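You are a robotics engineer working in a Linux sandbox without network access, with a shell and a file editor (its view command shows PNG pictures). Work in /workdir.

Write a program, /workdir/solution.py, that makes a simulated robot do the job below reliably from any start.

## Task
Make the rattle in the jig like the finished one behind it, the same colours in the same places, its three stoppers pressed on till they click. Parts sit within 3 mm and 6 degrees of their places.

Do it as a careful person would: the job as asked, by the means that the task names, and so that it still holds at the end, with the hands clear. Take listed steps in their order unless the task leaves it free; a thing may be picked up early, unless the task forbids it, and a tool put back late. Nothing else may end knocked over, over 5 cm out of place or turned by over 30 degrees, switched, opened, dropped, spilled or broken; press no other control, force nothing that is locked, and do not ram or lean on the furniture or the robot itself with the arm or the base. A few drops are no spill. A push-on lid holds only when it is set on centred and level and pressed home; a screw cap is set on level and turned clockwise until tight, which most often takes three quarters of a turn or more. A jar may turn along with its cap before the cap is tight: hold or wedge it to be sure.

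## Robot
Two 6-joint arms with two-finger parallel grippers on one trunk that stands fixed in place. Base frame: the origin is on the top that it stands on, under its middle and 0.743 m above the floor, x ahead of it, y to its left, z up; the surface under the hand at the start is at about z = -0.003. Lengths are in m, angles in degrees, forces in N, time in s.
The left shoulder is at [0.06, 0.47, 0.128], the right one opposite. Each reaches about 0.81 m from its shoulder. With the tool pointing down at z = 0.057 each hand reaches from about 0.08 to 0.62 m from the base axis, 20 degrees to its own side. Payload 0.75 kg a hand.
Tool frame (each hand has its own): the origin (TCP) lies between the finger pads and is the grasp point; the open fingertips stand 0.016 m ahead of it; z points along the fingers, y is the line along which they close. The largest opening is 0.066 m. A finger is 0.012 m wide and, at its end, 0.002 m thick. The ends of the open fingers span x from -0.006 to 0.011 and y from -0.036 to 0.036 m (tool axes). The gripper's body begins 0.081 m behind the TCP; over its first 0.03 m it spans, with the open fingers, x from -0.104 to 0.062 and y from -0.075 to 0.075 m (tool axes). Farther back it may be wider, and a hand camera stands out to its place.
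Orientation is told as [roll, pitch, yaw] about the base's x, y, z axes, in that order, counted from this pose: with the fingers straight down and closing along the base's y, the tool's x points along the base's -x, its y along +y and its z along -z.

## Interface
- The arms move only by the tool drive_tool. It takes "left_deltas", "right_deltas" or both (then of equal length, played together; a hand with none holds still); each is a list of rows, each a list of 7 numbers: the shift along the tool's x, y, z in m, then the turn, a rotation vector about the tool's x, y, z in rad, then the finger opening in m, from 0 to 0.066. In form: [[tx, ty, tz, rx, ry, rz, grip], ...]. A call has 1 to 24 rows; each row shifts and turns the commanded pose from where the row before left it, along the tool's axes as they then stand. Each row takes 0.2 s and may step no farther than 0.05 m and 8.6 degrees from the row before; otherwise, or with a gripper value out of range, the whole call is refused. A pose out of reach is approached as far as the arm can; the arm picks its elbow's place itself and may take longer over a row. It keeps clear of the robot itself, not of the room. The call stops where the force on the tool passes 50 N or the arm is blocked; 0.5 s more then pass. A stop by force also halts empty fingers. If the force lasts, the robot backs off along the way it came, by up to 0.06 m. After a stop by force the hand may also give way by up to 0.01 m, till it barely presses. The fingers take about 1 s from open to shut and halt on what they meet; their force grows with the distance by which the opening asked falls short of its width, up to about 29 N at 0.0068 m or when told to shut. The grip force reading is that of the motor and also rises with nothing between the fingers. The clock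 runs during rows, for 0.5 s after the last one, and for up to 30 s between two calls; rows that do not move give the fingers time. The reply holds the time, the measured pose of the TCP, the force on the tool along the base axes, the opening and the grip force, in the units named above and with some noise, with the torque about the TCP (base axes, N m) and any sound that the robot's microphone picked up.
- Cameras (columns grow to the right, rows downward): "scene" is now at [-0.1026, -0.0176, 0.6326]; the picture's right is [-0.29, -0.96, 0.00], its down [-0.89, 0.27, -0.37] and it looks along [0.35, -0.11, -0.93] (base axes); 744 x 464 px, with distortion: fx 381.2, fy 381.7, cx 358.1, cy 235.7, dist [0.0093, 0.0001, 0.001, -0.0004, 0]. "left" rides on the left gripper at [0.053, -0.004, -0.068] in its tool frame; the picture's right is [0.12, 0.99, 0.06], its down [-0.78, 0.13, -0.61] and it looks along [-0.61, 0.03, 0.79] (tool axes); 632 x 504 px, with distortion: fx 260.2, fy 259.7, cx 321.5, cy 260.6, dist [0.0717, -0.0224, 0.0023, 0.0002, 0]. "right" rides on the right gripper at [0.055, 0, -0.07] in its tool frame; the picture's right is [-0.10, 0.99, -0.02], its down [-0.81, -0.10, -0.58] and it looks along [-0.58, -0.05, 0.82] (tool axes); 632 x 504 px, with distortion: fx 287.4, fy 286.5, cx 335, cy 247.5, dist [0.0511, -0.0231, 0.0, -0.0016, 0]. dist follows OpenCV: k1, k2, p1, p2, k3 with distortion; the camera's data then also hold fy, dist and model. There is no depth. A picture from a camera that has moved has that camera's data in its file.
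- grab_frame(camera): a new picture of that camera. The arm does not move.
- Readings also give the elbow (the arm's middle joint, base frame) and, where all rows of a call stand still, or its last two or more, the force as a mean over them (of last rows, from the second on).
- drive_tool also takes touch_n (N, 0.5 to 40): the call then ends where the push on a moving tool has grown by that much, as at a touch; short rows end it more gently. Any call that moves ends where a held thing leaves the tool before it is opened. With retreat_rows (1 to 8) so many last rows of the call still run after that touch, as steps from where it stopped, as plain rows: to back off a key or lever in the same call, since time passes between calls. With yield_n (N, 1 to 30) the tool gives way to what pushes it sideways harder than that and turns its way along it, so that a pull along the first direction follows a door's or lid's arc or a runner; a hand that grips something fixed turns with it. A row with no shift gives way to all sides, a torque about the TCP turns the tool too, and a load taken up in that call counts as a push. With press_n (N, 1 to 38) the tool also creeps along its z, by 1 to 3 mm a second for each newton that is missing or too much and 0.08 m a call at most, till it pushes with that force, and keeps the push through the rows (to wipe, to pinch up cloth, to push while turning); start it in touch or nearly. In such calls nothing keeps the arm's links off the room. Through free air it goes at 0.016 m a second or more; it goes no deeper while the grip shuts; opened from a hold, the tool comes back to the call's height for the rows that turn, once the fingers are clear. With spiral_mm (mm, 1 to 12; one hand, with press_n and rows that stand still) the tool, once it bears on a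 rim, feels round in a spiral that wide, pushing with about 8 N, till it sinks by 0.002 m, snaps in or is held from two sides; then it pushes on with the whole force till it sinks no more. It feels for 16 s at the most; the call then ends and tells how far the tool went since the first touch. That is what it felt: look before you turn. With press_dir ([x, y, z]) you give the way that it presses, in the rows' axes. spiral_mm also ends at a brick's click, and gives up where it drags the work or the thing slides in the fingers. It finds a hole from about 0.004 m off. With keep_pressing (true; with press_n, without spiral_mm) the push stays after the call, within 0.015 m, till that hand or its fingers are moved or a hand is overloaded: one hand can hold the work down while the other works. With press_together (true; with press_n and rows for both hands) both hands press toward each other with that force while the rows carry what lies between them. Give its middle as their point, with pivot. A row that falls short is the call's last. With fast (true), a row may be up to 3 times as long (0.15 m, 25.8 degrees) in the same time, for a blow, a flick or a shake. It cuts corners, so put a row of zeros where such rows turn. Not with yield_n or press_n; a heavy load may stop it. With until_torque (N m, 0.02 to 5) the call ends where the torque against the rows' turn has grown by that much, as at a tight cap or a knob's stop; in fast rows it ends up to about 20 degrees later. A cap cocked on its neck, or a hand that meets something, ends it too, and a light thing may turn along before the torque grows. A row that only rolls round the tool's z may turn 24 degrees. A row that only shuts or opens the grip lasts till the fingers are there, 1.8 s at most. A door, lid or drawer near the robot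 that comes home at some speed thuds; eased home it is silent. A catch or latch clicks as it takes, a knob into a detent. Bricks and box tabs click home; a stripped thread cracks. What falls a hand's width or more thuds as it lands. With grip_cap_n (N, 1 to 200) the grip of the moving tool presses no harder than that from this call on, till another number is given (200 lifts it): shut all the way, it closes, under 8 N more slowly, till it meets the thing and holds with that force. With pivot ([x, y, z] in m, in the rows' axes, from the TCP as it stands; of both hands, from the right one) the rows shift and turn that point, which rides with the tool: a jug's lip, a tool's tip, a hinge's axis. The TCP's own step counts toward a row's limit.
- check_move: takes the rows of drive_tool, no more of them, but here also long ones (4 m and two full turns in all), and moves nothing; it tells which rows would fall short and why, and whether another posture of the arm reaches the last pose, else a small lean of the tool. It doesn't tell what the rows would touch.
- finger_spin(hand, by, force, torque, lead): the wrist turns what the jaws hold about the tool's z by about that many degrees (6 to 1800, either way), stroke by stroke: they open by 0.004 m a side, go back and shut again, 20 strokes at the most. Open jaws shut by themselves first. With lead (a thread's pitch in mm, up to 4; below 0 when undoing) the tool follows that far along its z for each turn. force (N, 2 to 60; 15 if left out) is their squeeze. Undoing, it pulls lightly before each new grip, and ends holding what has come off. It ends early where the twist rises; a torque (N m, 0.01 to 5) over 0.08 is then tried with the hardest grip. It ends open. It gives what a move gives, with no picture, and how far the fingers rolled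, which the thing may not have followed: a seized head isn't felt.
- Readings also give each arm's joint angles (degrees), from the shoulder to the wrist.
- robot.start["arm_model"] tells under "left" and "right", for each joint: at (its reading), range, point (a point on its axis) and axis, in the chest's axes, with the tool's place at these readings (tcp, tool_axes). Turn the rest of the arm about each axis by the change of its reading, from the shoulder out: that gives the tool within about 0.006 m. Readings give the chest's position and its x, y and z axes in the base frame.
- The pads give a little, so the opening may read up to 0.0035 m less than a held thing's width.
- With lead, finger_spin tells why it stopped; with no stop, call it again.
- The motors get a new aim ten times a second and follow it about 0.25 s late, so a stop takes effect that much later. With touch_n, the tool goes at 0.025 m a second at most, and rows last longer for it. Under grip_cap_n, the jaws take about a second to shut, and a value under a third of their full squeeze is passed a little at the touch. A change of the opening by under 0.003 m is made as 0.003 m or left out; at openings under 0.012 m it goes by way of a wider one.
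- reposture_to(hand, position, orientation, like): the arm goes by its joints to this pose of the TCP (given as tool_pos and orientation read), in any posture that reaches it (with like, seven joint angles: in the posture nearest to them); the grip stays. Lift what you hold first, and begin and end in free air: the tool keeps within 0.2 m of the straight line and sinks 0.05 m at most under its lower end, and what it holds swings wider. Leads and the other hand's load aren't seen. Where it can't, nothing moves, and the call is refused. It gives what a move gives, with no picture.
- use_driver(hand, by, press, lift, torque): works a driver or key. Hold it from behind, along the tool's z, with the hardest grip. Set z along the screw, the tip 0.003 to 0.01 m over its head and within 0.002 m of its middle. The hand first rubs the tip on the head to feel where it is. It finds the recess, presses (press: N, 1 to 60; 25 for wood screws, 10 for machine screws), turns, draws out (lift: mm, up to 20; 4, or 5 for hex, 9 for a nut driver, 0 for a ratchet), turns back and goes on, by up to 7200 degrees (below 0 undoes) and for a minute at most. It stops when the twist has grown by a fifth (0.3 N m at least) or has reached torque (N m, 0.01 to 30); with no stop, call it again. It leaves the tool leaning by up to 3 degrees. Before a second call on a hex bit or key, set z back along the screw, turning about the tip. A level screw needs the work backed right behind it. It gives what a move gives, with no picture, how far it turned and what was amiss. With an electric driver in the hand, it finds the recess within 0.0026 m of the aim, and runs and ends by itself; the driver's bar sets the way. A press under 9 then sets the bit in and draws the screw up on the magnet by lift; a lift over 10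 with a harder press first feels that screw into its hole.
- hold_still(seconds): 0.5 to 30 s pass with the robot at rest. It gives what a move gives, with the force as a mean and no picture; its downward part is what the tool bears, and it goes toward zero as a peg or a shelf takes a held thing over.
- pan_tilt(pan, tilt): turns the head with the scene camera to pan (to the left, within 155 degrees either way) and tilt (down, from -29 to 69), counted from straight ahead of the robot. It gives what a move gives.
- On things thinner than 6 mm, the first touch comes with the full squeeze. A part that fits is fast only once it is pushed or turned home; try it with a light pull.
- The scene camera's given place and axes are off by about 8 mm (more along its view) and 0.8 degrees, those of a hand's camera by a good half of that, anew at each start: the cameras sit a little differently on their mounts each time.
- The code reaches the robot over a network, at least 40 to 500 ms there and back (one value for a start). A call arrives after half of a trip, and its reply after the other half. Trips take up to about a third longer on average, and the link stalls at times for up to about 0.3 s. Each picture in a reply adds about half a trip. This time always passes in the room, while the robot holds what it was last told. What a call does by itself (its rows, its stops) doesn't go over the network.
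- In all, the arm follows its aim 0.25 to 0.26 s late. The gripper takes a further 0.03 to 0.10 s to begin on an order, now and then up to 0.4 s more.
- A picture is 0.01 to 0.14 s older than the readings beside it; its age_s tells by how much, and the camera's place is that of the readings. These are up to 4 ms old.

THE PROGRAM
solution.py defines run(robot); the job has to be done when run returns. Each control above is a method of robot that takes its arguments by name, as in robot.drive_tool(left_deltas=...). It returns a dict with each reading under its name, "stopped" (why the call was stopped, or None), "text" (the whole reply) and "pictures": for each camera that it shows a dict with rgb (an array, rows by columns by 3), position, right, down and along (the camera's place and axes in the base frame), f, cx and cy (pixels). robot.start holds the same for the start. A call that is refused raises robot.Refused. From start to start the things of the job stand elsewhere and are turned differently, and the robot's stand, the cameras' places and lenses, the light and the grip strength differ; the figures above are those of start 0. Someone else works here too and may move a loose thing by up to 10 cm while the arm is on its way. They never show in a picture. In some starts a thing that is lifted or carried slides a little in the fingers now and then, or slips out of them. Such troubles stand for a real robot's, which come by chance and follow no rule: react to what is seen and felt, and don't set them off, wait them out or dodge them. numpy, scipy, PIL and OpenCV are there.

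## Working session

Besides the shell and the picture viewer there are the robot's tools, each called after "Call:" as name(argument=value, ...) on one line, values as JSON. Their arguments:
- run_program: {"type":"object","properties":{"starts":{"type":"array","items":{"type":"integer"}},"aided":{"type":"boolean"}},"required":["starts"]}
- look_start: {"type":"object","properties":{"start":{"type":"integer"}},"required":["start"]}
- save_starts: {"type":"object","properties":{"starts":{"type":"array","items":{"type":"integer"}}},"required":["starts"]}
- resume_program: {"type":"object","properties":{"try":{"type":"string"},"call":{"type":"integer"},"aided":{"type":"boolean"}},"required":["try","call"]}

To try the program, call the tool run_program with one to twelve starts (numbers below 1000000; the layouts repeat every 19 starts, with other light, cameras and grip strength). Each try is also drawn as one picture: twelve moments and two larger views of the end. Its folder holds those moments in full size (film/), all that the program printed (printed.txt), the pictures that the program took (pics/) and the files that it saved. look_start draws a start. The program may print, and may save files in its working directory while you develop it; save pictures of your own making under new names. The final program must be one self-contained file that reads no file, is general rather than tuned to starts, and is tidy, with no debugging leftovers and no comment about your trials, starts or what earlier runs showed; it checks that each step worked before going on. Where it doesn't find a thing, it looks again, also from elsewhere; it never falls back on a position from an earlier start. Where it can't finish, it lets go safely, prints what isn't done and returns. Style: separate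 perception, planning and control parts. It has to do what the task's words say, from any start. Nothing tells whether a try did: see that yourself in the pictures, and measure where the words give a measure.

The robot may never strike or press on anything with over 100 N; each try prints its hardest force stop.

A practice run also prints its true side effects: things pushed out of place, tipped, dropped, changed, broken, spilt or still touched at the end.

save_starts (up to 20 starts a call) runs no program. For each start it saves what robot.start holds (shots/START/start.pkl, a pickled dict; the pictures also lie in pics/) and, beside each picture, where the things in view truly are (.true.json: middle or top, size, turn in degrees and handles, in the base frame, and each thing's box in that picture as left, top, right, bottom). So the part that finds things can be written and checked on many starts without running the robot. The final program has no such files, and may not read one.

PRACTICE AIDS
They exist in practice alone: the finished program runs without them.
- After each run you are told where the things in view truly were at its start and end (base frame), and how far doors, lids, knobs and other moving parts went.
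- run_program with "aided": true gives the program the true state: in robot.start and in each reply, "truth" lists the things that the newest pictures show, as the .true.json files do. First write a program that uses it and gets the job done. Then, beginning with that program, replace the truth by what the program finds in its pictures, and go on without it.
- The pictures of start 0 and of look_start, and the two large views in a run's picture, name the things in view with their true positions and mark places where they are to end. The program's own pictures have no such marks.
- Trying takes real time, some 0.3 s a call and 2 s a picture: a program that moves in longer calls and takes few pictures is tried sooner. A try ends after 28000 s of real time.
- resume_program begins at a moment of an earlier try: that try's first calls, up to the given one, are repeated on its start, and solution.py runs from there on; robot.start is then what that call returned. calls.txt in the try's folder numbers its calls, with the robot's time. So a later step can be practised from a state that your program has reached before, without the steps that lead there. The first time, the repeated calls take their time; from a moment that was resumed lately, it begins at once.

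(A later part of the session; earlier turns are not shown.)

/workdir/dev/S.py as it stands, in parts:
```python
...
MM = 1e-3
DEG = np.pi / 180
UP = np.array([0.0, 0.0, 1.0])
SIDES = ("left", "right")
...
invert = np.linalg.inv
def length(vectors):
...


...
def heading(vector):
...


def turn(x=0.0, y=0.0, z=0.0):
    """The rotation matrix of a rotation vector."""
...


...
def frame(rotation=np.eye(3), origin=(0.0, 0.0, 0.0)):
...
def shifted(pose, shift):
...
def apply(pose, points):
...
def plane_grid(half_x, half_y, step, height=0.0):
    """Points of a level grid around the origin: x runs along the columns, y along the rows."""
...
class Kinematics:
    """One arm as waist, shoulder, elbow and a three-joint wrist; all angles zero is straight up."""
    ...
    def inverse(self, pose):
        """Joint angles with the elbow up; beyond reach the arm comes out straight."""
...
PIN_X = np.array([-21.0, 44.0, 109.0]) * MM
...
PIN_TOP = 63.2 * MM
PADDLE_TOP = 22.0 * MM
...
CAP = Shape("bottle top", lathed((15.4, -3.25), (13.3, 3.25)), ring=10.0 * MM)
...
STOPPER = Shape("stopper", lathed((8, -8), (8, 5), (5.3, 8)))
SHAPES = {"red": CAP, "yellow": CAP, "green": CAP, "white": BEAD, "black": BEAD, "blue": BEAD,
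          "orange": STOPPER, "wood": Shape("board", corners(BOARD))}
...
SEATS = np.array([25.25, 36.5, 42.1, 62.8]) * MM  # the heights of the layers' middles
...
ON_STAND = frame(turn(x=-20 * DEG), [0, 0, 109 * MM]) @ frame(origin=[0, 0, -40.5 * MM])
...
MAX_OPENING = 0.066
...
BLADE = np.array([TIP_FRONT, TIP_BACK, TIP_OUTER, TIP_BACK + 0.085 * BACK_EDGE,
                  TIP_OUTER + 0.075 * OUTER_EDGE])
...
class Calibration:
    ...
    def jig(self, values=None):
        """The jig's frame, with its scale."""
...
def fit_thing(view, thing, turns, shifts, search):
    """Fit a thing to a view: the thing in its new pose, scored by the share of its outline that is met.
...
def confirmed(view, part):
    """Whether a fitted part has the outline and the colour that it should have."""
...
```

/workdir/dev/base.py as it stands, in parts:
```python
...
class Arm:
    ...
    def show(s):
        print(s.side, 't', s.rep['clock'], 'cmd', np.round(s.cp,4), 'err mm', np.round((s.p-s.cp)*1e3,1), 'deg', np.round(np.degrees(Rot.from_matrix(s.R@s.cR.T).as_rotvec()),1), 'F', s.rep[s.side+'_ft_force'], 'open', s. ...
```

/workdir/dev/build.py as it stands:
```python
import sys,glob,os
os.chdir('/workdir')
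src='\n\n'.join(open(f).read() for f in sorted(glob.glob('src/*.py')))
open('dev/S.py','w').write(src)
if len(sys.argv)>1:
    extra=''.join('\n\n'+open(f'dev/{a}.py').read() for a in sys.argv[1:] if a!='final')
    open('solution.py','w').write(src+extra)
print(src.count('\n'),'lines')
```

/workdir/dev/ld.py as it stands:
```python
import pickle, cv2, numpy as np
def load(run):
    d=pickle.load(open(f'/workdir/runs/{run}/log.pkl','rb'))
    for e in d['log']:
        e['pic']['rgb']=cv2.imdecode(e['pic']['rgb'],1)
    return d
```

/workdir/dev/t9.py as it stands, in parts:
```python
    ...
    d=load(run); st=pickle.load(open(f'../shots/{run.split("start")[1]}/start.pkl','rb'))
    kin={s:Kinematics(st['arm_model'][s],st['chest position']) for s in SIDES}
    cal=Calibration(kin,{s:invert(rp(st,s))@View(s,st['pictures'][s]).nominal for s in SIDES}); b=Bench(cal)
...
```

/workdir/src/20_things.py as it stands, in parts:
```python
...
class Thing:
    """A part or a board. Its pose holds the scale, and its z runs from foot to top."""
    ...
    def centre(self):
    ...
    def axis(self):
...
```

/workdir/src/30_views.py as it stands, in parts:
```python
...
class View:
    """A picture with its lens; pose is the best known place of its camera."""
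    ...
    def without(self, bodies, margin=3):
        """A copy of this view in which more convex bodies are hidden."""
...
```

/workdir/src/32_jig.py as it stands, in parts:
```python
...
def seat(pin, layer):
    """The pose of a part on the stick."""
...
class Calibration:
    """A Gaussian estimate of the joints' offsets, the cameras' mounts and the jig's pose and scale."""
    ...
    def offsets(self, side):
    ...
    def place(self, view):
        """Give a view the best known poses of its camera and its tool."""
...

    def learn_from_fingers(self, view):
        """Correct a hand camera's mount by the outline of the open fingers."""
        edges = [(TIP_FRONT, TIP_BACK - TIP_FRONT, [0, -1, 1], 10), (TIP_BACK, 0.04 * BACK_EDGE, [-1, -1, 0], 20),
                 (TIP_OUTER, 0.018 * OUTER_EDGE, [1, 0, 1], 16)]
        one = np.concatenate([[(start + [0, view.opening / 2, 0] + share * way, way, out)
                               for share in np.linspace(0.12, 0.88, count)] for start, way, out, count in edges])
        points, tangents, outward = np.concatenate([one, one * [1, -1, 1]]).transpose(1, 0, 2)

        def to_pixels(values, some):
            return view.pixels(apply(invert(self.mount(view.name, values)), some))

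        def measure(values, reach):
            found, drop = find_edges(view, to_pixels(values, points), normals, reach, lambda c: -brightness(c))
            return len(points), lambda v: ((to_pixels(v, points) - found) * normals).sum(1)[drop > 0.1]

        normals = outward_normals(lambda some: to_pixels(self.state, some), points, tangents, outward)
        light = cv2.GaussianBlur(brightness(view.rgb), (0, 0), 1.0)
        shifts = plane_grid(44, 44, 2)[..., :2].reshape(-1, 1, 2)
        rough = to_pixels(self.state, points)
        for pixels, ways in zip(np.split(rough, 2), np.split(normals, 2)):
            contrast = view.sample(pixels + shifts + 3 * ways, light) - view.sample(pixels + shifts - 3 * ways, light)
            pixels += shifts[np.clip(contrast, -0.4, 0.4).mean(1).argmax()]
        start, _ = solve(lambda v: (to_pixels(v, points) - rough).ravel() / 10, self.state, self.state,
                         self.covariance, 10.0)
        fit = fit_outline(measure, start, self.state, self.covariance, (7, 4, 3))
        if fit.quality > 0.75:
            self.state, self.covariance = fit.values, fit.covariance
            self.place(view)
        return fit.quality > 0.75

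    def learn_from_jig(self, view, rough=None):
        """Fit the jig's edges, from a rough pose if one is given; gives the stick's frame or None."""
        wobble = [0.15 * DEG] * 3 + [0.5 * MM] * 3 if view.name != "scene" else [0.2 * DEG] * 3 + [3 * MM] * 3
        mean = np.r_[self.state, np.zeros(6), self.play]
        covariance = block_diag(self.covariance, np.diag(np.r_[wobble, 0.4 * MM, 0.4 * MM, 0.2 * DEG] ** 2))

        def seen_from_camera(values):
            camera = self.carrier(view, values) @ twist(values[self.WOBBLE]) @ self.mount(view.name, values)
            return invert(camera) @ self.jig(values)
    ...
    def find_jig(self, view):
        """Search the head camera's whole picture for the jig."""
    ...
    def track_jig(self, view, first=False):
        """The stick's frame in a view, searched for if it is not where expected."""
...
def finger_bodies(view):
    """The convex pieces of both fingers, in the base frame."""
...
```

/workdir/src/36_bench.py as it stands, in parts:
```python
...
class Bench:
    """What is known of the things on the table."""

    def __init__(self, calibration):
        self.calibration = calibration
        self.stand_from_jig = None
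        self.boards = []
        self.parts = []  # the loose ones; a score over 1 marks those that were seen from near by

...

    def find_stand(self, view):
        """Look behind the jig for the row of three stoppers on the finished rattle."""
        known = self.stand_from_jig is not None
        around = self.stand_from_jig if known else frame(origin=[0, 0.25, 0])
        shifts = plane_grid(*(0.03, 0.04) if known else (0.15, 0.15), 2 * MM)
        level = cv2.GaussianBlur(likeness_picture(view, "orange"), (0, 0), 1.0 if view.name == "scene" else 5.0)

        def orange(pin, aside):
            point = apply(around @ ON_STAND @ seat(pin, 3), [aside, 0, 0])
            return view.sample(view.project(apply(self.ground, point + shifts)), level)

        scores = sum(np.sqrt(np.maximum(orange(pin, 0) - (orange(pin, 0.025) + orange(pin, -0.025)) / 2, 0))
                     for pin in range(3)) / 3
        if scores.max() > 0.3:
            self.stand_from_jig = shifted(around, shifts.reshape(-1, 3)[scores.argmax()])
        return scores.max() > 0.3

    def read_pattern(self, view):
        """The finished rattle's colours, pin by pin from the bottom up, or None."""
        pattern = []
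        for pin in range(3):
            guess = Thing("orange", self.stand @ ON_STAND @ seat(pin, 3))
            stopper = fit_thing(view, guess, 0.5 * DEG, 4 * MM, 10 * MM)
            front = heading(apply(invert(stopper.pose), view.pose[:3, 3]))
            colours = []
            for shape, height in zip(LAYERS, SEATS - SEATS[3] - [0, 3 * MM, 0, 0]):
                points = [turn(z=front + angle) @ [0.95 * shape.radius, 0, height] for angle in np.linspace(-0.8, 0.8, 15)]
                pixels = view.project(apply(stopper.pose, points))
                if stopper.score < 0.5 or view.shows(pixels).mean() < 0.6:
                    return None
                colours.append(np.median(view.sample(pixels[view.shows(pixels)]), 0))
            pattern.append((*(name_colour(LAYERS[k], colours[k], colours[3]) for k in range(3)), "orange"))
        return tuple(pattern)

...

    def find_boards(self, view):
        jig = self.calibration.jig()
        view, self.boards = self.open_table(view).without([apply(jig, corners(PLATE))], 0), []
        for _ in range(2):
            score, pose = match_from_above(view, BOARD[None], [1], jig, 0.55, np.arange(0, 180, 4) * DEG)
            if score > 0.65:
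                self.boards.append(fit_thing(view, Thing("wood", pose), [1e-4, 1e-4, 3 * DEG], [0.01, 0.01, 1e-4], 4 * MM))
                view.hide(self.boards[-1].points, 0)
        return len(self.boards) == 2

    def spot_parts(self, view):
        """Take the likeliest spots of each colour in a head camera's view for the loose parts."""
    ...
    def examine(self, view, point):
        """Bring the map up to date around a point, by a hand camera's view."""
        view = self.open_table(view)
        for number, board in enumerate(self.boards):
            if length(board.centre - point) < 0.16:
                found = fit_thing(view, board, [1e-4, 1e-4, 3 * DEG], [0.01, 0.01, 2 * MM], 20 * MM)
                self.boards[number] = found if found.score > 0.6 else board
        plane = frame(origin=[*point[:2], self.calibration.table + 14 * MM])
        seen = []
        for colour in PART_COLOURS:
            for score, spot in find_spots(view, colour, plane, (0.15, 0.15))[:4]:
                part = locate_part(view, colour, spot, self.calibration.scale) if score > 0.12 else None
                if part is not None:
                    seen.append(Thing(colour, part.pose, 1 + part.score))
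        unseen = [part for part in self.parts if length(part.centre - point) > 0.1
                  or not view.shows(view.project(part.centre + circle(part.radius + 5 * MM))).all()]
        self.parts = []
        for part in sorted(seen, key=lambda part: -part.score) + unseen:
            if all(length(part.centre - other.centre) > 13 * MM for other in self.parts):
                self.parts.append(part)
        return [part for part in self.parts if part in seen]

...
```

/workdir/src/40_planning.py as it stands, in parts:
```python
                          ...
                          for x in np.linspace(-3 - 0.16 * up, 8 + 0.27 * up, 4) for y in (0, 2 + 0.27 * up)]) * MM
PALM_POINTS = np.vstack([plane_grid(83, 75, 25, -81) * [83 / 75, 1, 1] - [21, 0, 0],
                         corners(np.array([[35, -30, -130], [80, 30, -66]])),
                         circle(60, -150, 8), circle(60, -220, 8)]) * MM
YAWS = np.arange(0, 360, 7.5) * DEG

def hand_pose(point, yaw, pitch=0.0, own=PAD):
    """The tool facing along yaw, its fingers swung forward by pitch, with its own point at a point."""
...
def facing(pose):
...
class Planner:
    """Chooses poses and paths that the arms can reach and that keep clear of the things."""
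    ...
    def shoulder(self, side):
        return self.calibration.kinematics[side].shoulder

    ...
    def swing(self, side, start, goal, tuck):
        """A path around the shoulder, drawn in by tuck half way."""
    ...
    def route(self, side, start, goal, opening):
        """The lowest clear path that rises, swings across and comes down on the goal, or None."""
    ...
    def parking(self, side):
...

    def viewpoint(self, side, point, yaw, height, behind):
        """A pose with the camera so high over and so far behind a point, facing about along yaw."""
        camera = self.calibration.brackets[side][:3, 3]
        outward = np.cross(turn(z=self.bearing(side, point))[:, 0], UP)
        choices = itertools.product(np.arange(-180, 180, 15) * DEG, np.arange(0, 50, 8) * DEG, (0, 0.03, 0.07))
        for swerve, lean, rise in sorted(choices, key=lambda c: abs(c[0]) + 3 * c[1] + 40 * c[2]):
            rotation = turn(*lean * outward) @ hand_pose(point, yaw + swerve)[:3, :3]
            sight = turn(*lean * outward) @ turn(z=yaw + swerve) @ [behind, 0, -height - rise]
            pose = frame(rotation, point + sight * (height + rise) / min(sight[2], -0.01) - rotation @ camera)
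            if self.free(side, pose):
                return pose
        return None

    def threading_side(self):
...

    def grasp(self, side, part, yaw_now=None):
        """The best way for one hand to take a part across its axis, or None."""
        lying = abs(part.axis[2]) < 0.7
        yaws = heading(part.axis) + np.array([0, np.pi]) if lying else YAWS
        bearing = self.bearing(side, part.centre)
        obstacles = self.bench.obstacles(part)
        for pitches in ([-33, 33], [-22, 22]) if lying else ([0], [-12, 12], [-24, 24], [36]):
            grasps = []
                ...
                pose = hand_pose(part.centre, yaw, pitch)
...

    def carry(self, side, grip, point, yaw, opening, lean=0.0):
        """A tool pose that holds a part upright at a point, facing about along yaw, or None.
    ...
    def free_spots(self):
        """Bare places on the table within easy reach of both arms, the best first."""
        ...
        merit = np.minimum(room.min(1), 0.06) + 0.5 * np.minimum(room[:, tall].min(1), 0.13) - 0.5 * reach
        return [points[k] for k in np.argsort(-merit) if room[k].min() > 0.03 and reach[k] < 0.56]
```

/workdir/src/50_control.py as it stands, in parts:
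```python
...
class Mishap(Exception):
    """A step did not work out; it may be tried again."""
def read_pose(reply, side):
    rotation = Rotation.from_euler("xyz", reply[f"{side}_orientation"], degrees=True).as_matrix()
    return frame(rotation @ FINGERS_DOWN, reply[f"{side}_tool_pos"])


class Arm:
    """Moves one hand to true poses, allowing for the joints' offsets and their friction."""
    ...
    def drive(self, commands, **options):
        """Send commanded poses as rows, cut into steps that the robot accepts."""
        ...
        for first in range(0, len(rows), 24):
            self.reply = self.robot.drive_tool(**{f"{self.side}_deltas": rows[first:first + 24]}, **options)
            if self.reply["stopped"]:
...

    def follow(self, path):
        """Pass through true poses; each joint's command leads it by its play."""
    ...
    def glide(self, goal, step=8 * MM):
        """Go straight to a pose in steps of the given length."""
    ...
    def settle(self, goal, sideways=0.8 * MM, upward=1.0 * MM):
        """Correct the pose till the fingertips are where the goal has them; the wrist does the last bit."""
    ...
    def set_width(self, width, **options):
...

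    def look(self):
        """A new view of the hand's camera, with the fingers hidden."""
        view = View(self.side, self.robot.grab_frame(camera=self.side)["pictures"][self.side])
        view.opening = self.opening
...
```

```bash
cd /workdir; python3 - <<'E'
p='src/40_planning.py'; s=open(p).read()
s=s.replace("plane_grid(83, 75, 25, -81) * [83 / 75, 1, 1] - [21, 0, 0],","[[x, y, -81] for x in np.linspace(-104, 62, 7) for y in np.linspace(-75, 75, 7)],")
open(p,'w').write(s)
E
python3 dev/build.py; cd dev; python3 t9.py
```

```text
1180 lines
007_start3 True True [0.002 0.238] 0.7821574211120605
True [0.002 0.242] (('red', 'white', 'yellow', 'orange'), ('green', 'black', 'red', 'orange'), ('yellow', 'blue', 'green', 'orange'))
True [0.002 0.236] (('red', 'white', 'yellow', 'orange'), ('green', 'black', 'red', 'orange'), ('yellow', 'blue', 'green', 'orange'))
False [0.002 0.236] None
True [(array([ 0.283,  0.222, -0.   ]), np.float64(0.5066666666666667)), (array([ 0.326, -0.377, -0.   ]), np.float64(0.5133333333333333))] 0.8300929069519043 0.9729151645930428
1.4737439155578613 [ 0.16  0.   -0.  ]
007_start19 True True [0.002 0.228] 0.5625205039978027
True [0.002 0.238] (('red', 'white', 'yellow', 'orange'), ('green', 'black', 'red', 'orange'), ('yellow', 'blue', 'green', 'orange'))
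True [0.    0.236] (('red', 'white', 'yellow', 'orange'), ('green', 'black', 'red', 'orange'), ('yellow', 'blue', 'green', 'orange'))
False [0.    0.236] None
True [(array([ 0.271, -0.354, -0.004]), np.float64(0.76)), (array([ 0.121,  0.195, -0.004]), np.float64(0.5666666666666667))] 0.5991775989532471 1.008125563867609
1.1669702529907227 [ 0.12   0.    -0.004]
007_start4 True True [-0.004  0.232] 0.49178051948547363
True [-0.002  0.238] (('red', 'white', 'yellow', 'orange'), ('green', 'black', 'red', 'orange'), ('yellow', 'blue', 'green', 'orange'))
True [-0.004  0.242] (('red', 'white', 'yellow', 'orange'), ('green', 'black', 'red', 'orange'), ('yellow', 'blue', 'green', 'orange'))
True [-0.004  0.238] None
True [(array([ 0.292, -0.286, -0.007]), np.float64(0.5933333333333334)), (array([ 0.405,  0.289, -0.007]), np.float64(0.5933333333333334))] 0.5656213760375977 0.9464613182299919
1.1231803894042969 [ 0.16   0.    -0.007]
007_start14 True True [0.008 0.228] 0.5014548301696777
True [0.   0.23] (('red', 'white', 'yellow', 'orange'), ('green', 'black', 'red', 'orange'), ('yellow', 'blue', 'green', 'orange'))
True [0.    0.234] None
False [0.    0.234] None
True [(array([ 0.311,  0.247, -0.001]), np.float64(0.5333333333333333)), (array([ 0.247, -0.376, -0.001]), np.float64(0.9333333333333333))] 0.567389965057373 1.022590708519915
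1.1646912097930908 [ 0.17   0.    -0.001]
0 True (array([0.   , 0.226]), True, array([0.13, 0.  ]), [True, True])
1 True (array([0.002, 0.226]), True, array([0.12, 0.  ]), [True, True])
2 True (array([0.008, 0.234]), True, array([0.17, 0.  ]), [True, True])
3 True (array([0.004, 0.238]), True, array([0.17, 0.  ]), [True, True])
4 True (array([-0.004,  0.228]), True, array([0.16, 0.  ]), [True, True])
5 True False
6 True (array([0.002, 0.224]), True, array([0.3, 0. ]), [True, True])
7 True (array([0.002, 0.228]), True, array([0.17, 0.  ]), [True, True])
8 True (array([-0.106,  0.168]), True, array([0.17, 0.  ]), [True, True])
9 True False
10 True (array([-0.008,  0.232]), True, array([0.23, 0.  ]), [True, True])
11 True False
12 True False
13 True (array([0.002, 0.228]), True, array([0.17, 0.  ]), [True, True])
14 True (array([0.008, 0.226]), True, array([0.17, 0.  ]), [True, True])
15 True (array([0.004, 0.238]), True, array([0.17, 0.  ]), [True, True])
16 True (array([-0.128,  0.228]), True, array([0.17, 0.  ]), [True, True])
17 True False
18 True (array([-0.088,  0.166]), False, array([0.16, 0.  ]), [True, True])
19 True (array([-0.064,  0.226]), True, array([0.13, 0.  ]), [True, True])
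20 True (array([0.002, 0.238]), True, array([0.12, 0.  ]), [True, True])
21 True (array([-0.042,  0.152]), True, array([0.17, 0.  ]), [True, True])
22 True (array([-0.102,  0.17 ]), True, array([0.17, 0.  ]), [True, True])
23 True (array([0.064, 0.164]), True, array([0.16, 0.  ]), [True, True])
24 True False
25 True (array([0.002, 0.224]), True, array([0.31, 0.  ]), [True, True])
26 True (array([-0.082,  0.154]), True, array([0.17, 0.  ]), [True, True])
27 True False
28 True (array([-0.004,  0.238]), True, array([0.17, 0.  ]), [True, True])
29 True (array([0.   , 0.254]), True, array([0.26, 0.  ]), [True, True])
30 True False
31 True False
32 True False
33 True (array([0.   , 0.226]), True, array([0.17, 0.  ]), [True, True])
34 True (array([0.   , 0.218]), True, array([0.17, 0.  ]), [True, True])
35 True (array([0.004, 0.228]), True, array([0.17, 0.  ]), [True, True])
36 True False
37 True (array([0.002, 0.234]), True, array([0.16, 0.  ]), [True, True])
```

```bash
cd /workdir; python3 - <<'E'
p='src/36_bench.py'; s=open(p).read()
a=s.index("        scores = sum(np.sqrt"); b=s.index("    def read_pattern")
s=s[:a]+'''        scores = np.cbrt(np.prod([np.maximum(orange(pin, 0) - (orange(pin, 0.025) + orange(pin, -0.025)) / 2, 0)
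                                  for pin in range(3)], 0))
        if scores.max() > 0.15:
            self.stand_from_jig = shifted(around, shifts.reshape(-1, 3)[scores.argmax()])
        return scores.max() > 0.15

'''+s[b:]
s=s.replace("else (0.15, 0.15), 2 * MM)","else (0.1, 0.07), 2 * MM)")
open(p,'w').write(s)
E
cat > src/60_job.py <<'E'
# ======================================================================================
# The job
# ======================================================================================


class GiveUp(Exception):
    """The job cannot be finished."""


class Assembler:
    def __init__(self, robot):
        start = robot.start
        kinematics = {side: Kinematics(start["arm_model"][side], start["chest position"]) for side in SIDES}
        brackets = {side: invert(read_pose(start, side)) @ View(side, start["pictures"][side]).nominal for side in SIDES}
        self.robot = robot
        self.calibration = Calibration(kinematics, brackets)
        self.bench = Bench(self.calibration)
        self.planner = Planner(self.bench)
        self.arms = {side: Arm(robot, side, self.calibration) for side in SIDES}
        self.parked = set()
        self.arm = self.arms["right"]

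    # ---- moving about

    def go(self, pose, width=None):
        """Take the working arm to a pose by a clear path."""
        arm = self.arm
        arm.width = arm.width if width is None else width
        path = None if pose is None else self.planner.route(arm.side, arm.pose, pose, max(arm.width, arm.opening))
        if path is None:
            raise Mishap(f"the {arm.side} arm has no clear way")
        self.parked.discard(arm.side)
        arm.follow(path)

    def park(self, *sides):
        for side in sorted(set(sides) - self.parked):
            self.arm = self.arms[side]
            self.go(self.planner.parking(side))
            self.parked.add(side)

    def work_with(self, side):
        self.park(*set(SIDES) - {side})
        self.arm = self.arms[side]
        return self.arm

    def head_view(self, pan=0.0, tilt=60.0):
        self.robot.pan_tilt(pan=pan, tilt=tilt)
        view = View("scene", self.robot.grab_frame(camera="scene")["pictures"]["scene"])
        self.calibration.place(view)
        return view

    # ---- getting ready

    def find_jig_and_stand(self):
        for side, arm in self.arms.items():
            raised = shifted(arm.pose, UP * np.clip(0.22 - arm.pose[2, 3], 0, 0.02))
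            bearing = self.planner.bearing(side, raised[:3, 3])
            drawn_in = hand_pose(self.planner.shoulder(side) + turn(z=bearing) @ [0.2, 0, 0.12], bearing)
            arm.follow(self.planner.swing(side, raised, drawn_in, 0)[1:])
        for pan, tilt in HEAD_POSES:
            view = self.head_view(pan, tilt)
            if self.calibration.find_jig(view) and self.bench.find_stand(view):
                return
        raise GiveUp("the jig and the finished rattle were not found")

    def calibrate(self, side):
        """Show the hand camera the jig from several sides."""
        arm, calibration = self.work_with(side), self.calibration
        near, far = (0.09, 0.0) if side == self.planner.threading_side() else (-0.09, -0.03)
        fingers_seen, good_views = False, 0
        for x, swerve, height in ((near, 0, 0.22), (far, 60, 0.18), (near, 120, 0.18), (near, -60, 0.18), (far, -100, 0.18),
                                  (far, 30, 0.25), (near, -30, 0.25), (near, 90, 0.2), (far, 0, 0.18)):
            point = apply(calibration.jig(), [x, 0, PADDLE_TOP])
            yaw = self.planner.bearing(side, point) + swerve * DEG
            self.go(self.planner.viewpoint(side, point, yaw, height, 0.25 * height), MAX_OPENING)
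            view = arm.look()
            if not fingers_seen:
                fingers_seen = calibration.learn_from_fingers(view)
                view = view.without(finger_bodies(view))
            good_views += calibration.track_jig(view, first=good_views == 0) is not None
            if fingers_seen and good_views >= 5:
                return
        if not fingers_seen or good_views < 3:
            raise GiveUp(f"the {side} hand's camera could not be calibrated")

    def read_pattern(self):
        """Read the finished rattle's colours till two views agree."""
        arm, readings = self.work_with(self.planner.threading_side()), []
        for swerve, behind in ((0, 0.18), (12, 0.18), (-12, 0.18), (0, 0.22), (25, 0.22), (-25, 0.22), (0, 0.26)):
            stand = self.bench.stand
            point = apply(stand @ ON_STAND, [PIN_X[1], 0, SEATS[1]])
            self.go(self.planner.viewpoint(arm.side, point, heading(stand[:, 1]) + swerve * DEG, 0.55 * behind, behind))
            view = arm.look()
            pattern = self.bench.read_pattern(view) if self.bench.find_stand(view) else None
            if pattern in readings:
                return pattern
            readings += [pattern] if pattern else []
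        raise GiveUp("the finished rattle's colours could not be read")

    def survey(self, pan=0.0, tilt=60.0):
        """Look over the whole table with the head camera."""
        self.park(*SIDES)
        view = self.head_view(pan, tilt)
        self.calibration.track_jig(view)
        self.bench.find_boards(view)
        self.bench.spot_parts(view)

    # ---- finding a part

    def inspect(self, point, colour):
        """Look at a place from near by; gives the nearest part of the colour that is seen, or None."""
        planner = self.planner
        side = planner.side_for(point)
        arm = self.work_with(side)
        pose = planner.viewpoint(side, point, planner.bearing(side, point), 0.135, 0.03)
        if pose is None:
            return None
        self.go(pose, MAX_OPENING)
        seen = [part for part in self.bench.examine(arm.look(), point) if part.colour == colour]
        return min(seen, key=lambda part: length(part.centre - point), default=None)

    def find(self, colour):
        """A loose part of the colour, freshly seen by the hand that is to take it."""
        for pan, tilt in HEAD_POSES:
            for _ in range(6):
                lead = max((part for part in self.bench.parts if part.colour == colour), default=None,
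                           key=lambda part: part.score)
                if lead is None:
                    break
                part = self.inspect(lead.centre, colour)
                if (part is not None and length(part.centre - lead.centre) < 0.03
                        and self.planner.side_for(part.centre, self.arm.side) == self.arm.side):
                    return part
                self.bench.parts = [other for other in self.bench.parts if other is not lead]
            self.survey(pan, tilt)
        raise GiveUp(f"no {colour} {SHAPES[colour].name} was found")

    # ---- handling a part

    def pick(self, part):
        """Take a part; gives it with its pose in the tool's frame."""
        arm = self.arm
        grasp = self.planner.grasp(arm.side, part, facing(arm.pose))
        if grasp is None:
            raise Mishap("there is no room for the fingers")
        above = shifted(grasp.pose, UP * (part.half + 12 * MM))
        self.go(above, grasp.opening)
        arm.settle(above, 2 * MM, 3 * MM)
        view = arm.look()
        near = fit_thing(view, part, np.radians([1.5, 1.5, 10]), [4 * MM, 4 * MM, 2 * MM], 8 * MM)
        if not confirmed(view, near):
            raise Mishap("the part is no longer where it was")
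        pose = shifted(grasp.pose, near.centre - part.centre)
        on_table = near.centre[2] < self.calibration.table + 8 * MM and part.shape is CAP
        arm.settle(shifted(pose, UP * (part.half + 7 * MM)), 1 * MM, 1.5 * MM)
        arm.glide(pose)
        if not on_table:
            arm.settle(pose, 1.2 * MM, 1.2 * MM)
        near = fit_thing(arm.look(), near, np.radians([1.5, 1.5, 5]), [1 * MM, 1 * MM, 1 * MM], 4 * MM)
        arm.set_width(2 * part.radius - 7 * MM)
        held = Thing(part.colour, invert(arm.pose) @ near.pose)
        held.pose[1, 3] = 0
        self.bench.parts.remove(part)
        arm.glide(shifted(arm.pose, UP * 0.03))
        return self.check_held(arm.look(), held)

    def check_held(self, view, held):
        """The held part as it now sits in the fingers."""
        part = fit_thing(view, Thing(held.colour, view.tool @ held.pose), 4 * DEG, 1.0 * MM, 6 * MM)
        if self.arm.opening < 2 * held.radius - 5.5 * MM or not confirmed(view, part):
            raise Mishap("the part is not held")
        return Thing(held.colour, invert(view.tool) @ part.pose, part.score)

    def let_go(self, held):
        self.arm.set_width(2 * held.radius + 12 * MM)

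    def set_down(self, held):
        """Stand the held part on a bare place that both arms reach."""
        arm = self.arm
        for spot in self.planner.free_spots():
            pose = self.planner.carry(arm.side, held.pose, spot + UP * held.half, self.planner.bearing(arm.side, spot),
                                      2 * held.radius + 12 * MM, 22 * DEG)
            if pose is not None:
                break
        else:
            raise Mishap("there is no room to set the part down")
        lowest = min(apply(pose, held.points)[:, 2].min(), apply(pose, BLADE)[:, 2].min())
        pose = shifted(pose, UP * (spot[2] + 1 * MM - lowest))
        self.go(shifted(pose, UP * 0.015))
        arm.glide(pose, 5 * MM)
        self.let_go(held)
        self.bench.parts.append(Thing(held.colour, arm.pose @ held.pose, 3.0))
        arm.glide(shifted(arm.pose, UP * 0.03))

    def thread(self, held, pin):
        """Bring the held part over a pin and down on it."""
        arm, calibration = self.arm, self.calibration
        stick = calibration.jig()

        def over(gap, ahead=0.0):
            tip = apply(stick, [PIN_X[pin], 0, PIN_TOP])
            rotation = arm.pose[:3, :3]
            mouth = held.centre + held.axis * held.half * (1 if held.shape is CAP else -1)
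            return frame(rotation, tip + UP * gap + ahead * turn(z=facing(arm.pose))[:, 0] - rotation @ mouth)

        def measure():
            view = arm.look()
            part = self.check_held(view, held)
            found = calibration.track_jig(view.without([apply(view.tool, part.points)]))
            if found is None:
                raise Mishap("the jig is not in view")
            return part, found

        point = apply(stick, [PIN_X[pin], 12 * MM, PIN_TOP]) + UP * 0.022
        self.go(self.planner.carry(arm.side, held.pose, point, heading(stick[:, 1]), 2 * held.radius + 12 * MM))
        held, stick = measure()
        gap = (8 if held.shape is CAP else 4) * MM
        arm.glide(over(gap + 4 * MM))
        for _ in range(4):
            arm.settle(over(3 * MM), 0.35 * MM)
            held, stick = measure()
            if length((over(0) - arm.pose)[:2, 3]) < 0.5 * MM:
                break
        arm.glide(over(-3 * MM), 2 * MM)
        held, stick = measure()
        if held.shape is STOPPER:
            arm.press()
        else:
            arm.glide(over(-10 * MM), 2 * MM)
        held, stick = measure()
        self.let_go(held)
        arm.glide(shifted(arm.pose, UP * 0.03))
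        layer = calibration.filled[pin]
        calibration.filled[pin] += 1
        view = arm.look()
        calibration.track_jig(view)
        fit_thing(view, Thing(held.colour, stick @ seat(pin, layer)), 4 * DEG, [1 * MM, 1 * MM, 5 * MM], 6 * MM)

    def mount(self, colour, pin):
        for _ in range(4):
            part = self.find(colour)
            held = self.pick(part)
            if self.arm.side == self.planner.threading_side() and held.axis[2] < -np.cos(15 * DEG):
                self.thread(held, pin)
                return
            self.set_down(held)

    def assemble(self):
        self.find_jig_and_stand()
        threading = self.planner.threading_side()
        for side in sorted(SIDES, key=lambda side: side != threading):
            self.calibrate(side)
        pattern = self.read_pattern()
        self.survey()
        for layer, pin in itertools.product(range(4), range(3)):
            self.mount(pattern[pin][layer], pin)
        self.park(*SIDES)


def run(robot):
    Assembler(robot).assemble()
E
python3 - <<'E'
p='/workdir/src/40_planning.py'; s=open(p).read()
s=s.replace('''    def grasp(self''','''    def side_for(self, point, now=None):
        """The arm that takes a part at a point: the threading one if it reaches it with ease."""
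        side = self.threading_side()
        reach = {name: length((point - self.shoulder(name))[:2]) - 0.02 * (name == now) for name in SIDES}
        return side if reach[side] < (0.555 if now in (None, side) else 0.5) else min(reach, key=reach.get)

    def grasp(self''').replace("YAWS = np","HEAD_POSES = ((0.0, 60.0), (-30.0, 66.0), (30.0, 66.0), (0.0, 50.0))  # pan and tilt in degrees\nYAWS = np").replace("reach[k] < 0.56","reach[k] < 0.55")
open(p,'w').write(s)
p='/workdir/src/50_control.py'; s=open(p).read()
s=s.replace('''    def look(self)''','''    def press(self):
        self.drive([self.command] * 15, press_n=36)
        self.command, self.lag = read_pose(self.reply, self.side), np.zeros(6)

    def look(self)''')
open(p,'w').write(s)
E
cat > /workdir/dev/dbg.py <<'E'
# ---------------------------------------------------------------- debug hooks (never in the final file)
import pickle, time, traceback, copy, sys
np.set_printoptions(linewidth=220, suppress=True, precision=1)
_LOG = []; _REC = []; _N = [0]; _TRUTH = {}
def log(*a): _LOG.append(' '.join(str(x) for x in a))
def _short(a):
    if isinstance(a, Thing): return f'<{a.colour} {a.centre*1e3} ax{a.axis*57.3} q{a.score:.2f}>'
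    if isinstance(a, Grasp): return f'<grasp {_short(a.pose)} w{a.opening*1e3:.0f} c{a.cost:.1f}>'
    if isinstance(a, View): return f'view{a.n}'
    if isinstance(a, np.ndarray) and a.shape == (4, 4): return f'{a[:3,3]*1e3}y{facing(a)*57.3:.0f}t{a[:2,2]*57.3}'
    if isinstance(a, np.ndarray): return str(a*1e3) if a.size < 7 else 'arr'
    if isinstance(a, float): return f'{a:.4g}'
    if isinstance(a, (list, tuple)): return '[' + ' '.join(_short(x) for x in a[:8]) + ']'
    return str(a)[:60] if isinstance(a, (str, int, bool, type(None), np.bool_)) else ''
class _Spy:
    def __init__(s, r): s.r = r; s.start = r.start; s.Refused = r.Refused
    def __getattr__(s, name):
        def call(**kw):
            _N[0] += 1
            rep = getattr(s.r, name)(**kw)
            known = ('left_', 'right_', 'chest', 'head', 'clock', 'stopped', 'text', 'pictures', 'truth')
            extra = {k: v for k, v in rep.items() if not k.startswith(known)}
            if name == 'drive_tool':
                for side in SIDES:
                    if side + '_deltas' in kw:
                        log(f'    #{_N[0]} t{rep["clock"]:.0f} {side[0]} n{len(kw[side+"_deltas"])}', np.array(rep[side+'_tool_pos'])*1e3, rep[side+'_orientation'], 'F', rep[side+'_ft_force'],
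                            f'w{kw[side+"_deltas"][-1][6]*1e3:.1f}>{rep[side+"_opening"]*1e3:.1f}/{rep[side+"_finger_force"]}', {k: v for k, v in kw.items() if 'deltas' not in k} or '', rep['stopped'] or '', extra or '')
            elif extra: log('    extra', extra)
            for t in rep.get('truth') or []: _TRUTH.setdefault(_N[0], []).append(t)
            return rep
        return call
_vi = View.__init__
def _vinit(s, *a): _vi(s, *a); s.n = _N[0]
View.__init__ = _vinit
def _lite(v):
    if not isinstance(v, View): return (v.colour, v.pose.copy(), v.score) if isinstance(v, Thing) else v
    d = {k: x for k, x in v.__dict__.items() if k not in ('rgb', 'cache', 'hidden')}; d['hidden'] = cv2.imencode('.png', v.hidden)[1]; return d
_DEPTH = []
def _trace(owner, name, quiet_in=(), rec=False, enter=False):
    f = owner[name] if isinstance(owner, dict) else getattr(owner, name, None)
    if f is None: return
    def g(*a, **k):
        quiet = any(q in _DEPTH for q in quiet_in)
        if enter: log(' ' * len(_DEPTH) + f'>{name}', *map(_short, a))
        pre = copy.deepcopy({q: x for q, x in a[0].__dict__.items() if q != 'kinematics'}) if rec and isinstance(a[0], Calibration) else None
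        args = [_lite(x) for x in a[pre is not None:]] if rec else None
        _DEPTH.append(name); t = time.process_time()
        try: r = f(*a, **k)
        except Exception as e:
            if not getattr(e, 'told', 0): log('!!', name, repr(e)); e.told = 1; print(f'#{_N[0]}', '/'.join(_DEPTH), repr(e)[:150])
            raise
        finally: _DEPTH.pop()
        if rec and not quiet: _REC.append(dict(name=name, ctx=list(_DEPTH), args=args, pre=pre, out=_lite(r), q=_LASTFIT[0]))
        if not quiet and (not enter or r is not None): log(' ' * len(_DEPTH) + f'{name}', *([] if enter else map(_short, a[:3 if name != 'fit_thing' else 2])), '->', _short(r), _LASTFIT[0] if pre else '', f'{time.process_time()-t:.1f}s')
        return r
    if isinstance(owner, dict): owner[name] = g
    else: setattr(owner, name, g)
_LASTFIT = [None]; _fo = fit_outline
def fit_outline(*a):
    f = _fo(*a); _LASTFIT[0] = f'{f.matched}/{f.tried}' + (f' wob{f.values[35:44]*np.r_[[57.3]*3,[1e3]*5,57.3]} tab{f.values[32]*1e3:.1f} s{f.values[34]:.3f}' if len(f.values) > 40 else ''); return f
_trace(globals(), 'fit_thing', ('locate_part',), True); _trace(globals(), 'locate_part', (), True)
for _n in ('learn_from_jig', 'learn_from_fingers'): _trace(Calibration, _n, (), True)
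for _n in ('find_stand', 'read_pattern', 'find_boards'): _trace(Bench, _n)
for _n in ('grasp', 'carry', 'viewpoint'): _trace(Planner, _n)
for _n, _f in list(vars(Assembler).items()):
    if callable(_f) and _n not in ('__init__', 'work_with', 'assemble', 'park'): _trace(Assembler, _n, enter=True)
_af = Arm.follow
def _follow(s, path, *a, **k):
    r = _af(s, path, *a, **k); log('      miss', (s.pose - path[-1])[:3, 3] * 1e3, 'dq*10', (s.joints + s.calibration.offsets(s.side) - s.kinematics.inverse(path[-1])) * 573, 'lag', s.lag / s.PLAY); return r
Arm.follow = _follow
_ai = Assembler.__init__; _JOB = []
def _ainit(s, r): _ai(s, r); _JOB.append(s)
Assembler.__init__ = _ainit
_run = run
def run(robot):
    try: _run(_Spy(robot))
    except BaseException: log(traceback.format_exc()); print(traceback.format_exc()[-300:])
    finally:
        open('log.txt', 'w').write('\n'.join(_LOG))
        pickle.dump(dict(rec=_REC, truth=_TRUTH, start={k: v for k, v in robot.start.items() if k != 'pictures'}), open('rec.pkl', 'wb'))
        print('calls', _N[0], 'cpu', round(time.process_time()), 'filled', _JOB[0].calibration.filled)
E
cd /workdir; python3 dev/build.py dbg; python3 -c "import solution"
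```

```text
1454 lines
```

Call:
run_program(starts=[3,14], aided=true)

```text
start 3: the program ran to its end; ended at 334 s after 204 calls; force stops 0; side effects: the hand isn't clear of rattle; picture: runs/009_start3/film.png
truly, at the start (base frame, m): red bottle top middle [0.245, 0.157, 0.022], turned 65.0 degrees; white bead middle [0.251, -0.415, 0.005], turned -178.0 degrees; yellow bottle top middle [0.305, 0.221, 0.022], turned -107.0 degrees; green bottle top middle [0.243, 0.218, 0.022], turned 91.0 degrees; black bead middle [0.402, -0.295, 0.005], turned 116.0 degrees; red bottle top middle [0.241, 0.277, 0.022], turned 84.0 degrees; yellow bottle top middle [0.301, 0.282, 0.022], turned 117.0 degrees; blue bead middle [0.413, -0.473, 0.005], turned -2.0 degrees; green bottle top middle [0.309, 0.162, 0.022], turned -88.0 degrees; stopper middle [0.334, -0.244, 0.005], turned 46.0 degrees; stopper middle [0.345, -0.358, 0.017], turned -154.0 degrees; stopper middle [0.364, -0.455, 0.017], turned -165.0 degrees; finished rattle middle [0.503, -0.055, 0.106], turned -84.0 degrees; rattle stick middle [0.273, -0.077, 0.033], turned -84.0 degrees; bottle top board middle [0.275, 0.219, 0.01], turned -87.0 degrees; bead board middle [0.322, -0.376, 0.006], turned -83.0 degrees
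truly, at the end (base frame, m): red bottle top middle [0.272, -0.058, 0.022], turned -22.0 degrees; white bead middle [0.253, -0.414, 0.005], turned -167.0 degrees; yellow bottle top middle [0.283, -0.185, 0.022], turned 150.0 degrees; green bottle top middle [0.242, 0.219, 0.022], turned 91.0 degrees; black bead middle [0.402, -0.295, 0.005], turned 116.0 degrees; red bottle top middle [0.24, 0.279, 0.022], turned 84.0 degrees; yellow bottle top middle [0.3, 0.283, 0.022], turned 117.0 degrees; blue bead middle [0.413, -0.473, 0.005], turned -2.0 degrees; green bottle top middle [0.277, -0.122, 0.022], turned -166.0 degrees; stopper middle [0.334, -0.244, 0.005], turned 46.0 degrees; stopper middle [0.345, -0.358, 0.017], turned -154.0 degrees; stopper middle [0.364, -0.455, 0.017], turned -165.0 degrees; bead board middle [0.322, -0.376, 0.006], turned -83.0 degrees; rattle stick middle [0.273, -0.078, 0.033], turned -84.0 degrees; bottle top board middle [0.273, 0.221, 0.01], turned -87.0 degrees; finished rattle middle [0.503, -0.055, 0.106], turned -84.0 degrees
#204 mount/pick Mishap('the right arm was stopped: stopped in row 3 (right hand): the held thing left the tool; the commanded pose is now the measured one')
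nds)
    ~~~~~~~~~~^^^^^^^^^^
  File "solution.py", line 1144, in drive
    raise Mishap(f"the {self.side} arm was stopped: {self.reply['stopped']}")
<run_path>.Mishap: the right arm was stopped: stopped in row 3 (right hand): the held thing left the tool; the commanded pose is now the measured one

calls 204 cpu 17 filled [1, 1, 1]

start 14: the program ran to its end; ended at 126 s after 65 calls; force stops 0; side effects: the hand isn't clear of rattle; picture: runs/009_start14/film.png
truly, at the start (base frame, m): red bottle top middle [0.344, 0.183, 0.023], turned 79.0 degrees; white bead middle [0.297, -0.365, 0.018], turned -53.0 degrees; yellow bottle top middle [0.345, 0.31, 0.023], turned 98.0 degrees; green bottle top middle [0.276, 0.185, 0.023], turned 76.0 degrees; black bead middle [0.354, -0.471, 0.006], turned 63.0 degrees; red bottle top middle [0.278, 0.249, 0.023], turned -86.0 degrees; yellow bottle top middle [0.278, 0.313, 0.023], turned -101.0 degrees; blue bead middle [0.402, -0.347, 0.006], turned 8.0 degrees; green bottle top middle [0.342, 0.248, 0.023], turned -68.0 degrees; stopper middle [0.259, -0.255, 0.006], turned -21.0 degrees; stopper middle [0.265, -0.336, 0.018], turned 34.0 degrees; stopper middle [0.293, -0.434, 0.018], turned -53.0 degrees; finished rattle middle [0.516, -0.059, 0.107], turned -86.0 degrees; bottle top board middle [0.31, 0.248, 0.011], turned -91.0 degrees; rattle stick middle [0.286, -0.074, 0.036], turned -86.0 degrees; bead board middle [0.247, -0.366, 0.007], turned -76.0 degrees
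truly, at the end (base frame, m): red bottle top middle [0.343, 0.183, 0.023], turned 78.0 degrees; yellow bottle top middle [0.345, 0.311, 0.023], turned 98.0 degrees; green bottle top middle [0.275, 0.186, 0.023], turned 76.0 degrees; red bottle top middle [0.168, -0.001, 0.001], turned -106.0 degrees; yellow bottle top middle [0.278, 0.314, 0.023], turned -101.0 degrees; blue bead middle [0.402, -0.347, 0.006], turned 8.0 degrees; green bottle top middle [0.342, 0.248, 0.023], turned -68.0 degrees; stopper middle [0.259, -0.255, 0.006], turned -21.0 degrees; stopper middle [0.265, -0.336, 0.018], turned 34.0 degrees; rattle stick middle [0.286, -0.074, 0.036], turned -86.0 degrees; bottle top board middle [0.31, 0.248, 0.011], turned -91.0 degrees; finished rattle middle [0.516, -0.059, 0.107], turned -86.0 degrees; bead board middle [0.247, -0.366, 0.007], turned -76.0 degrees
#65 mount/pick Mishap('the right arm was stopped: stopped in row 4 (right hand): the held thing left the tool; the commanded pose is now the measured one')
nds)
    ~~~~~~~~~~^^^^^^^^^^
  File "solution.py", line 1144, in drive
    raise Mishap(f"the {self.side} arm was stopped: {self.reply['stopped']}")
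<run_path>.Mishap: the right arm was stopped: stopped in row 4 (right hand): the held thing left the tool; the commanded pose is now the measured one

calls 65 cpu 6 filled [0, 0, 0]
```

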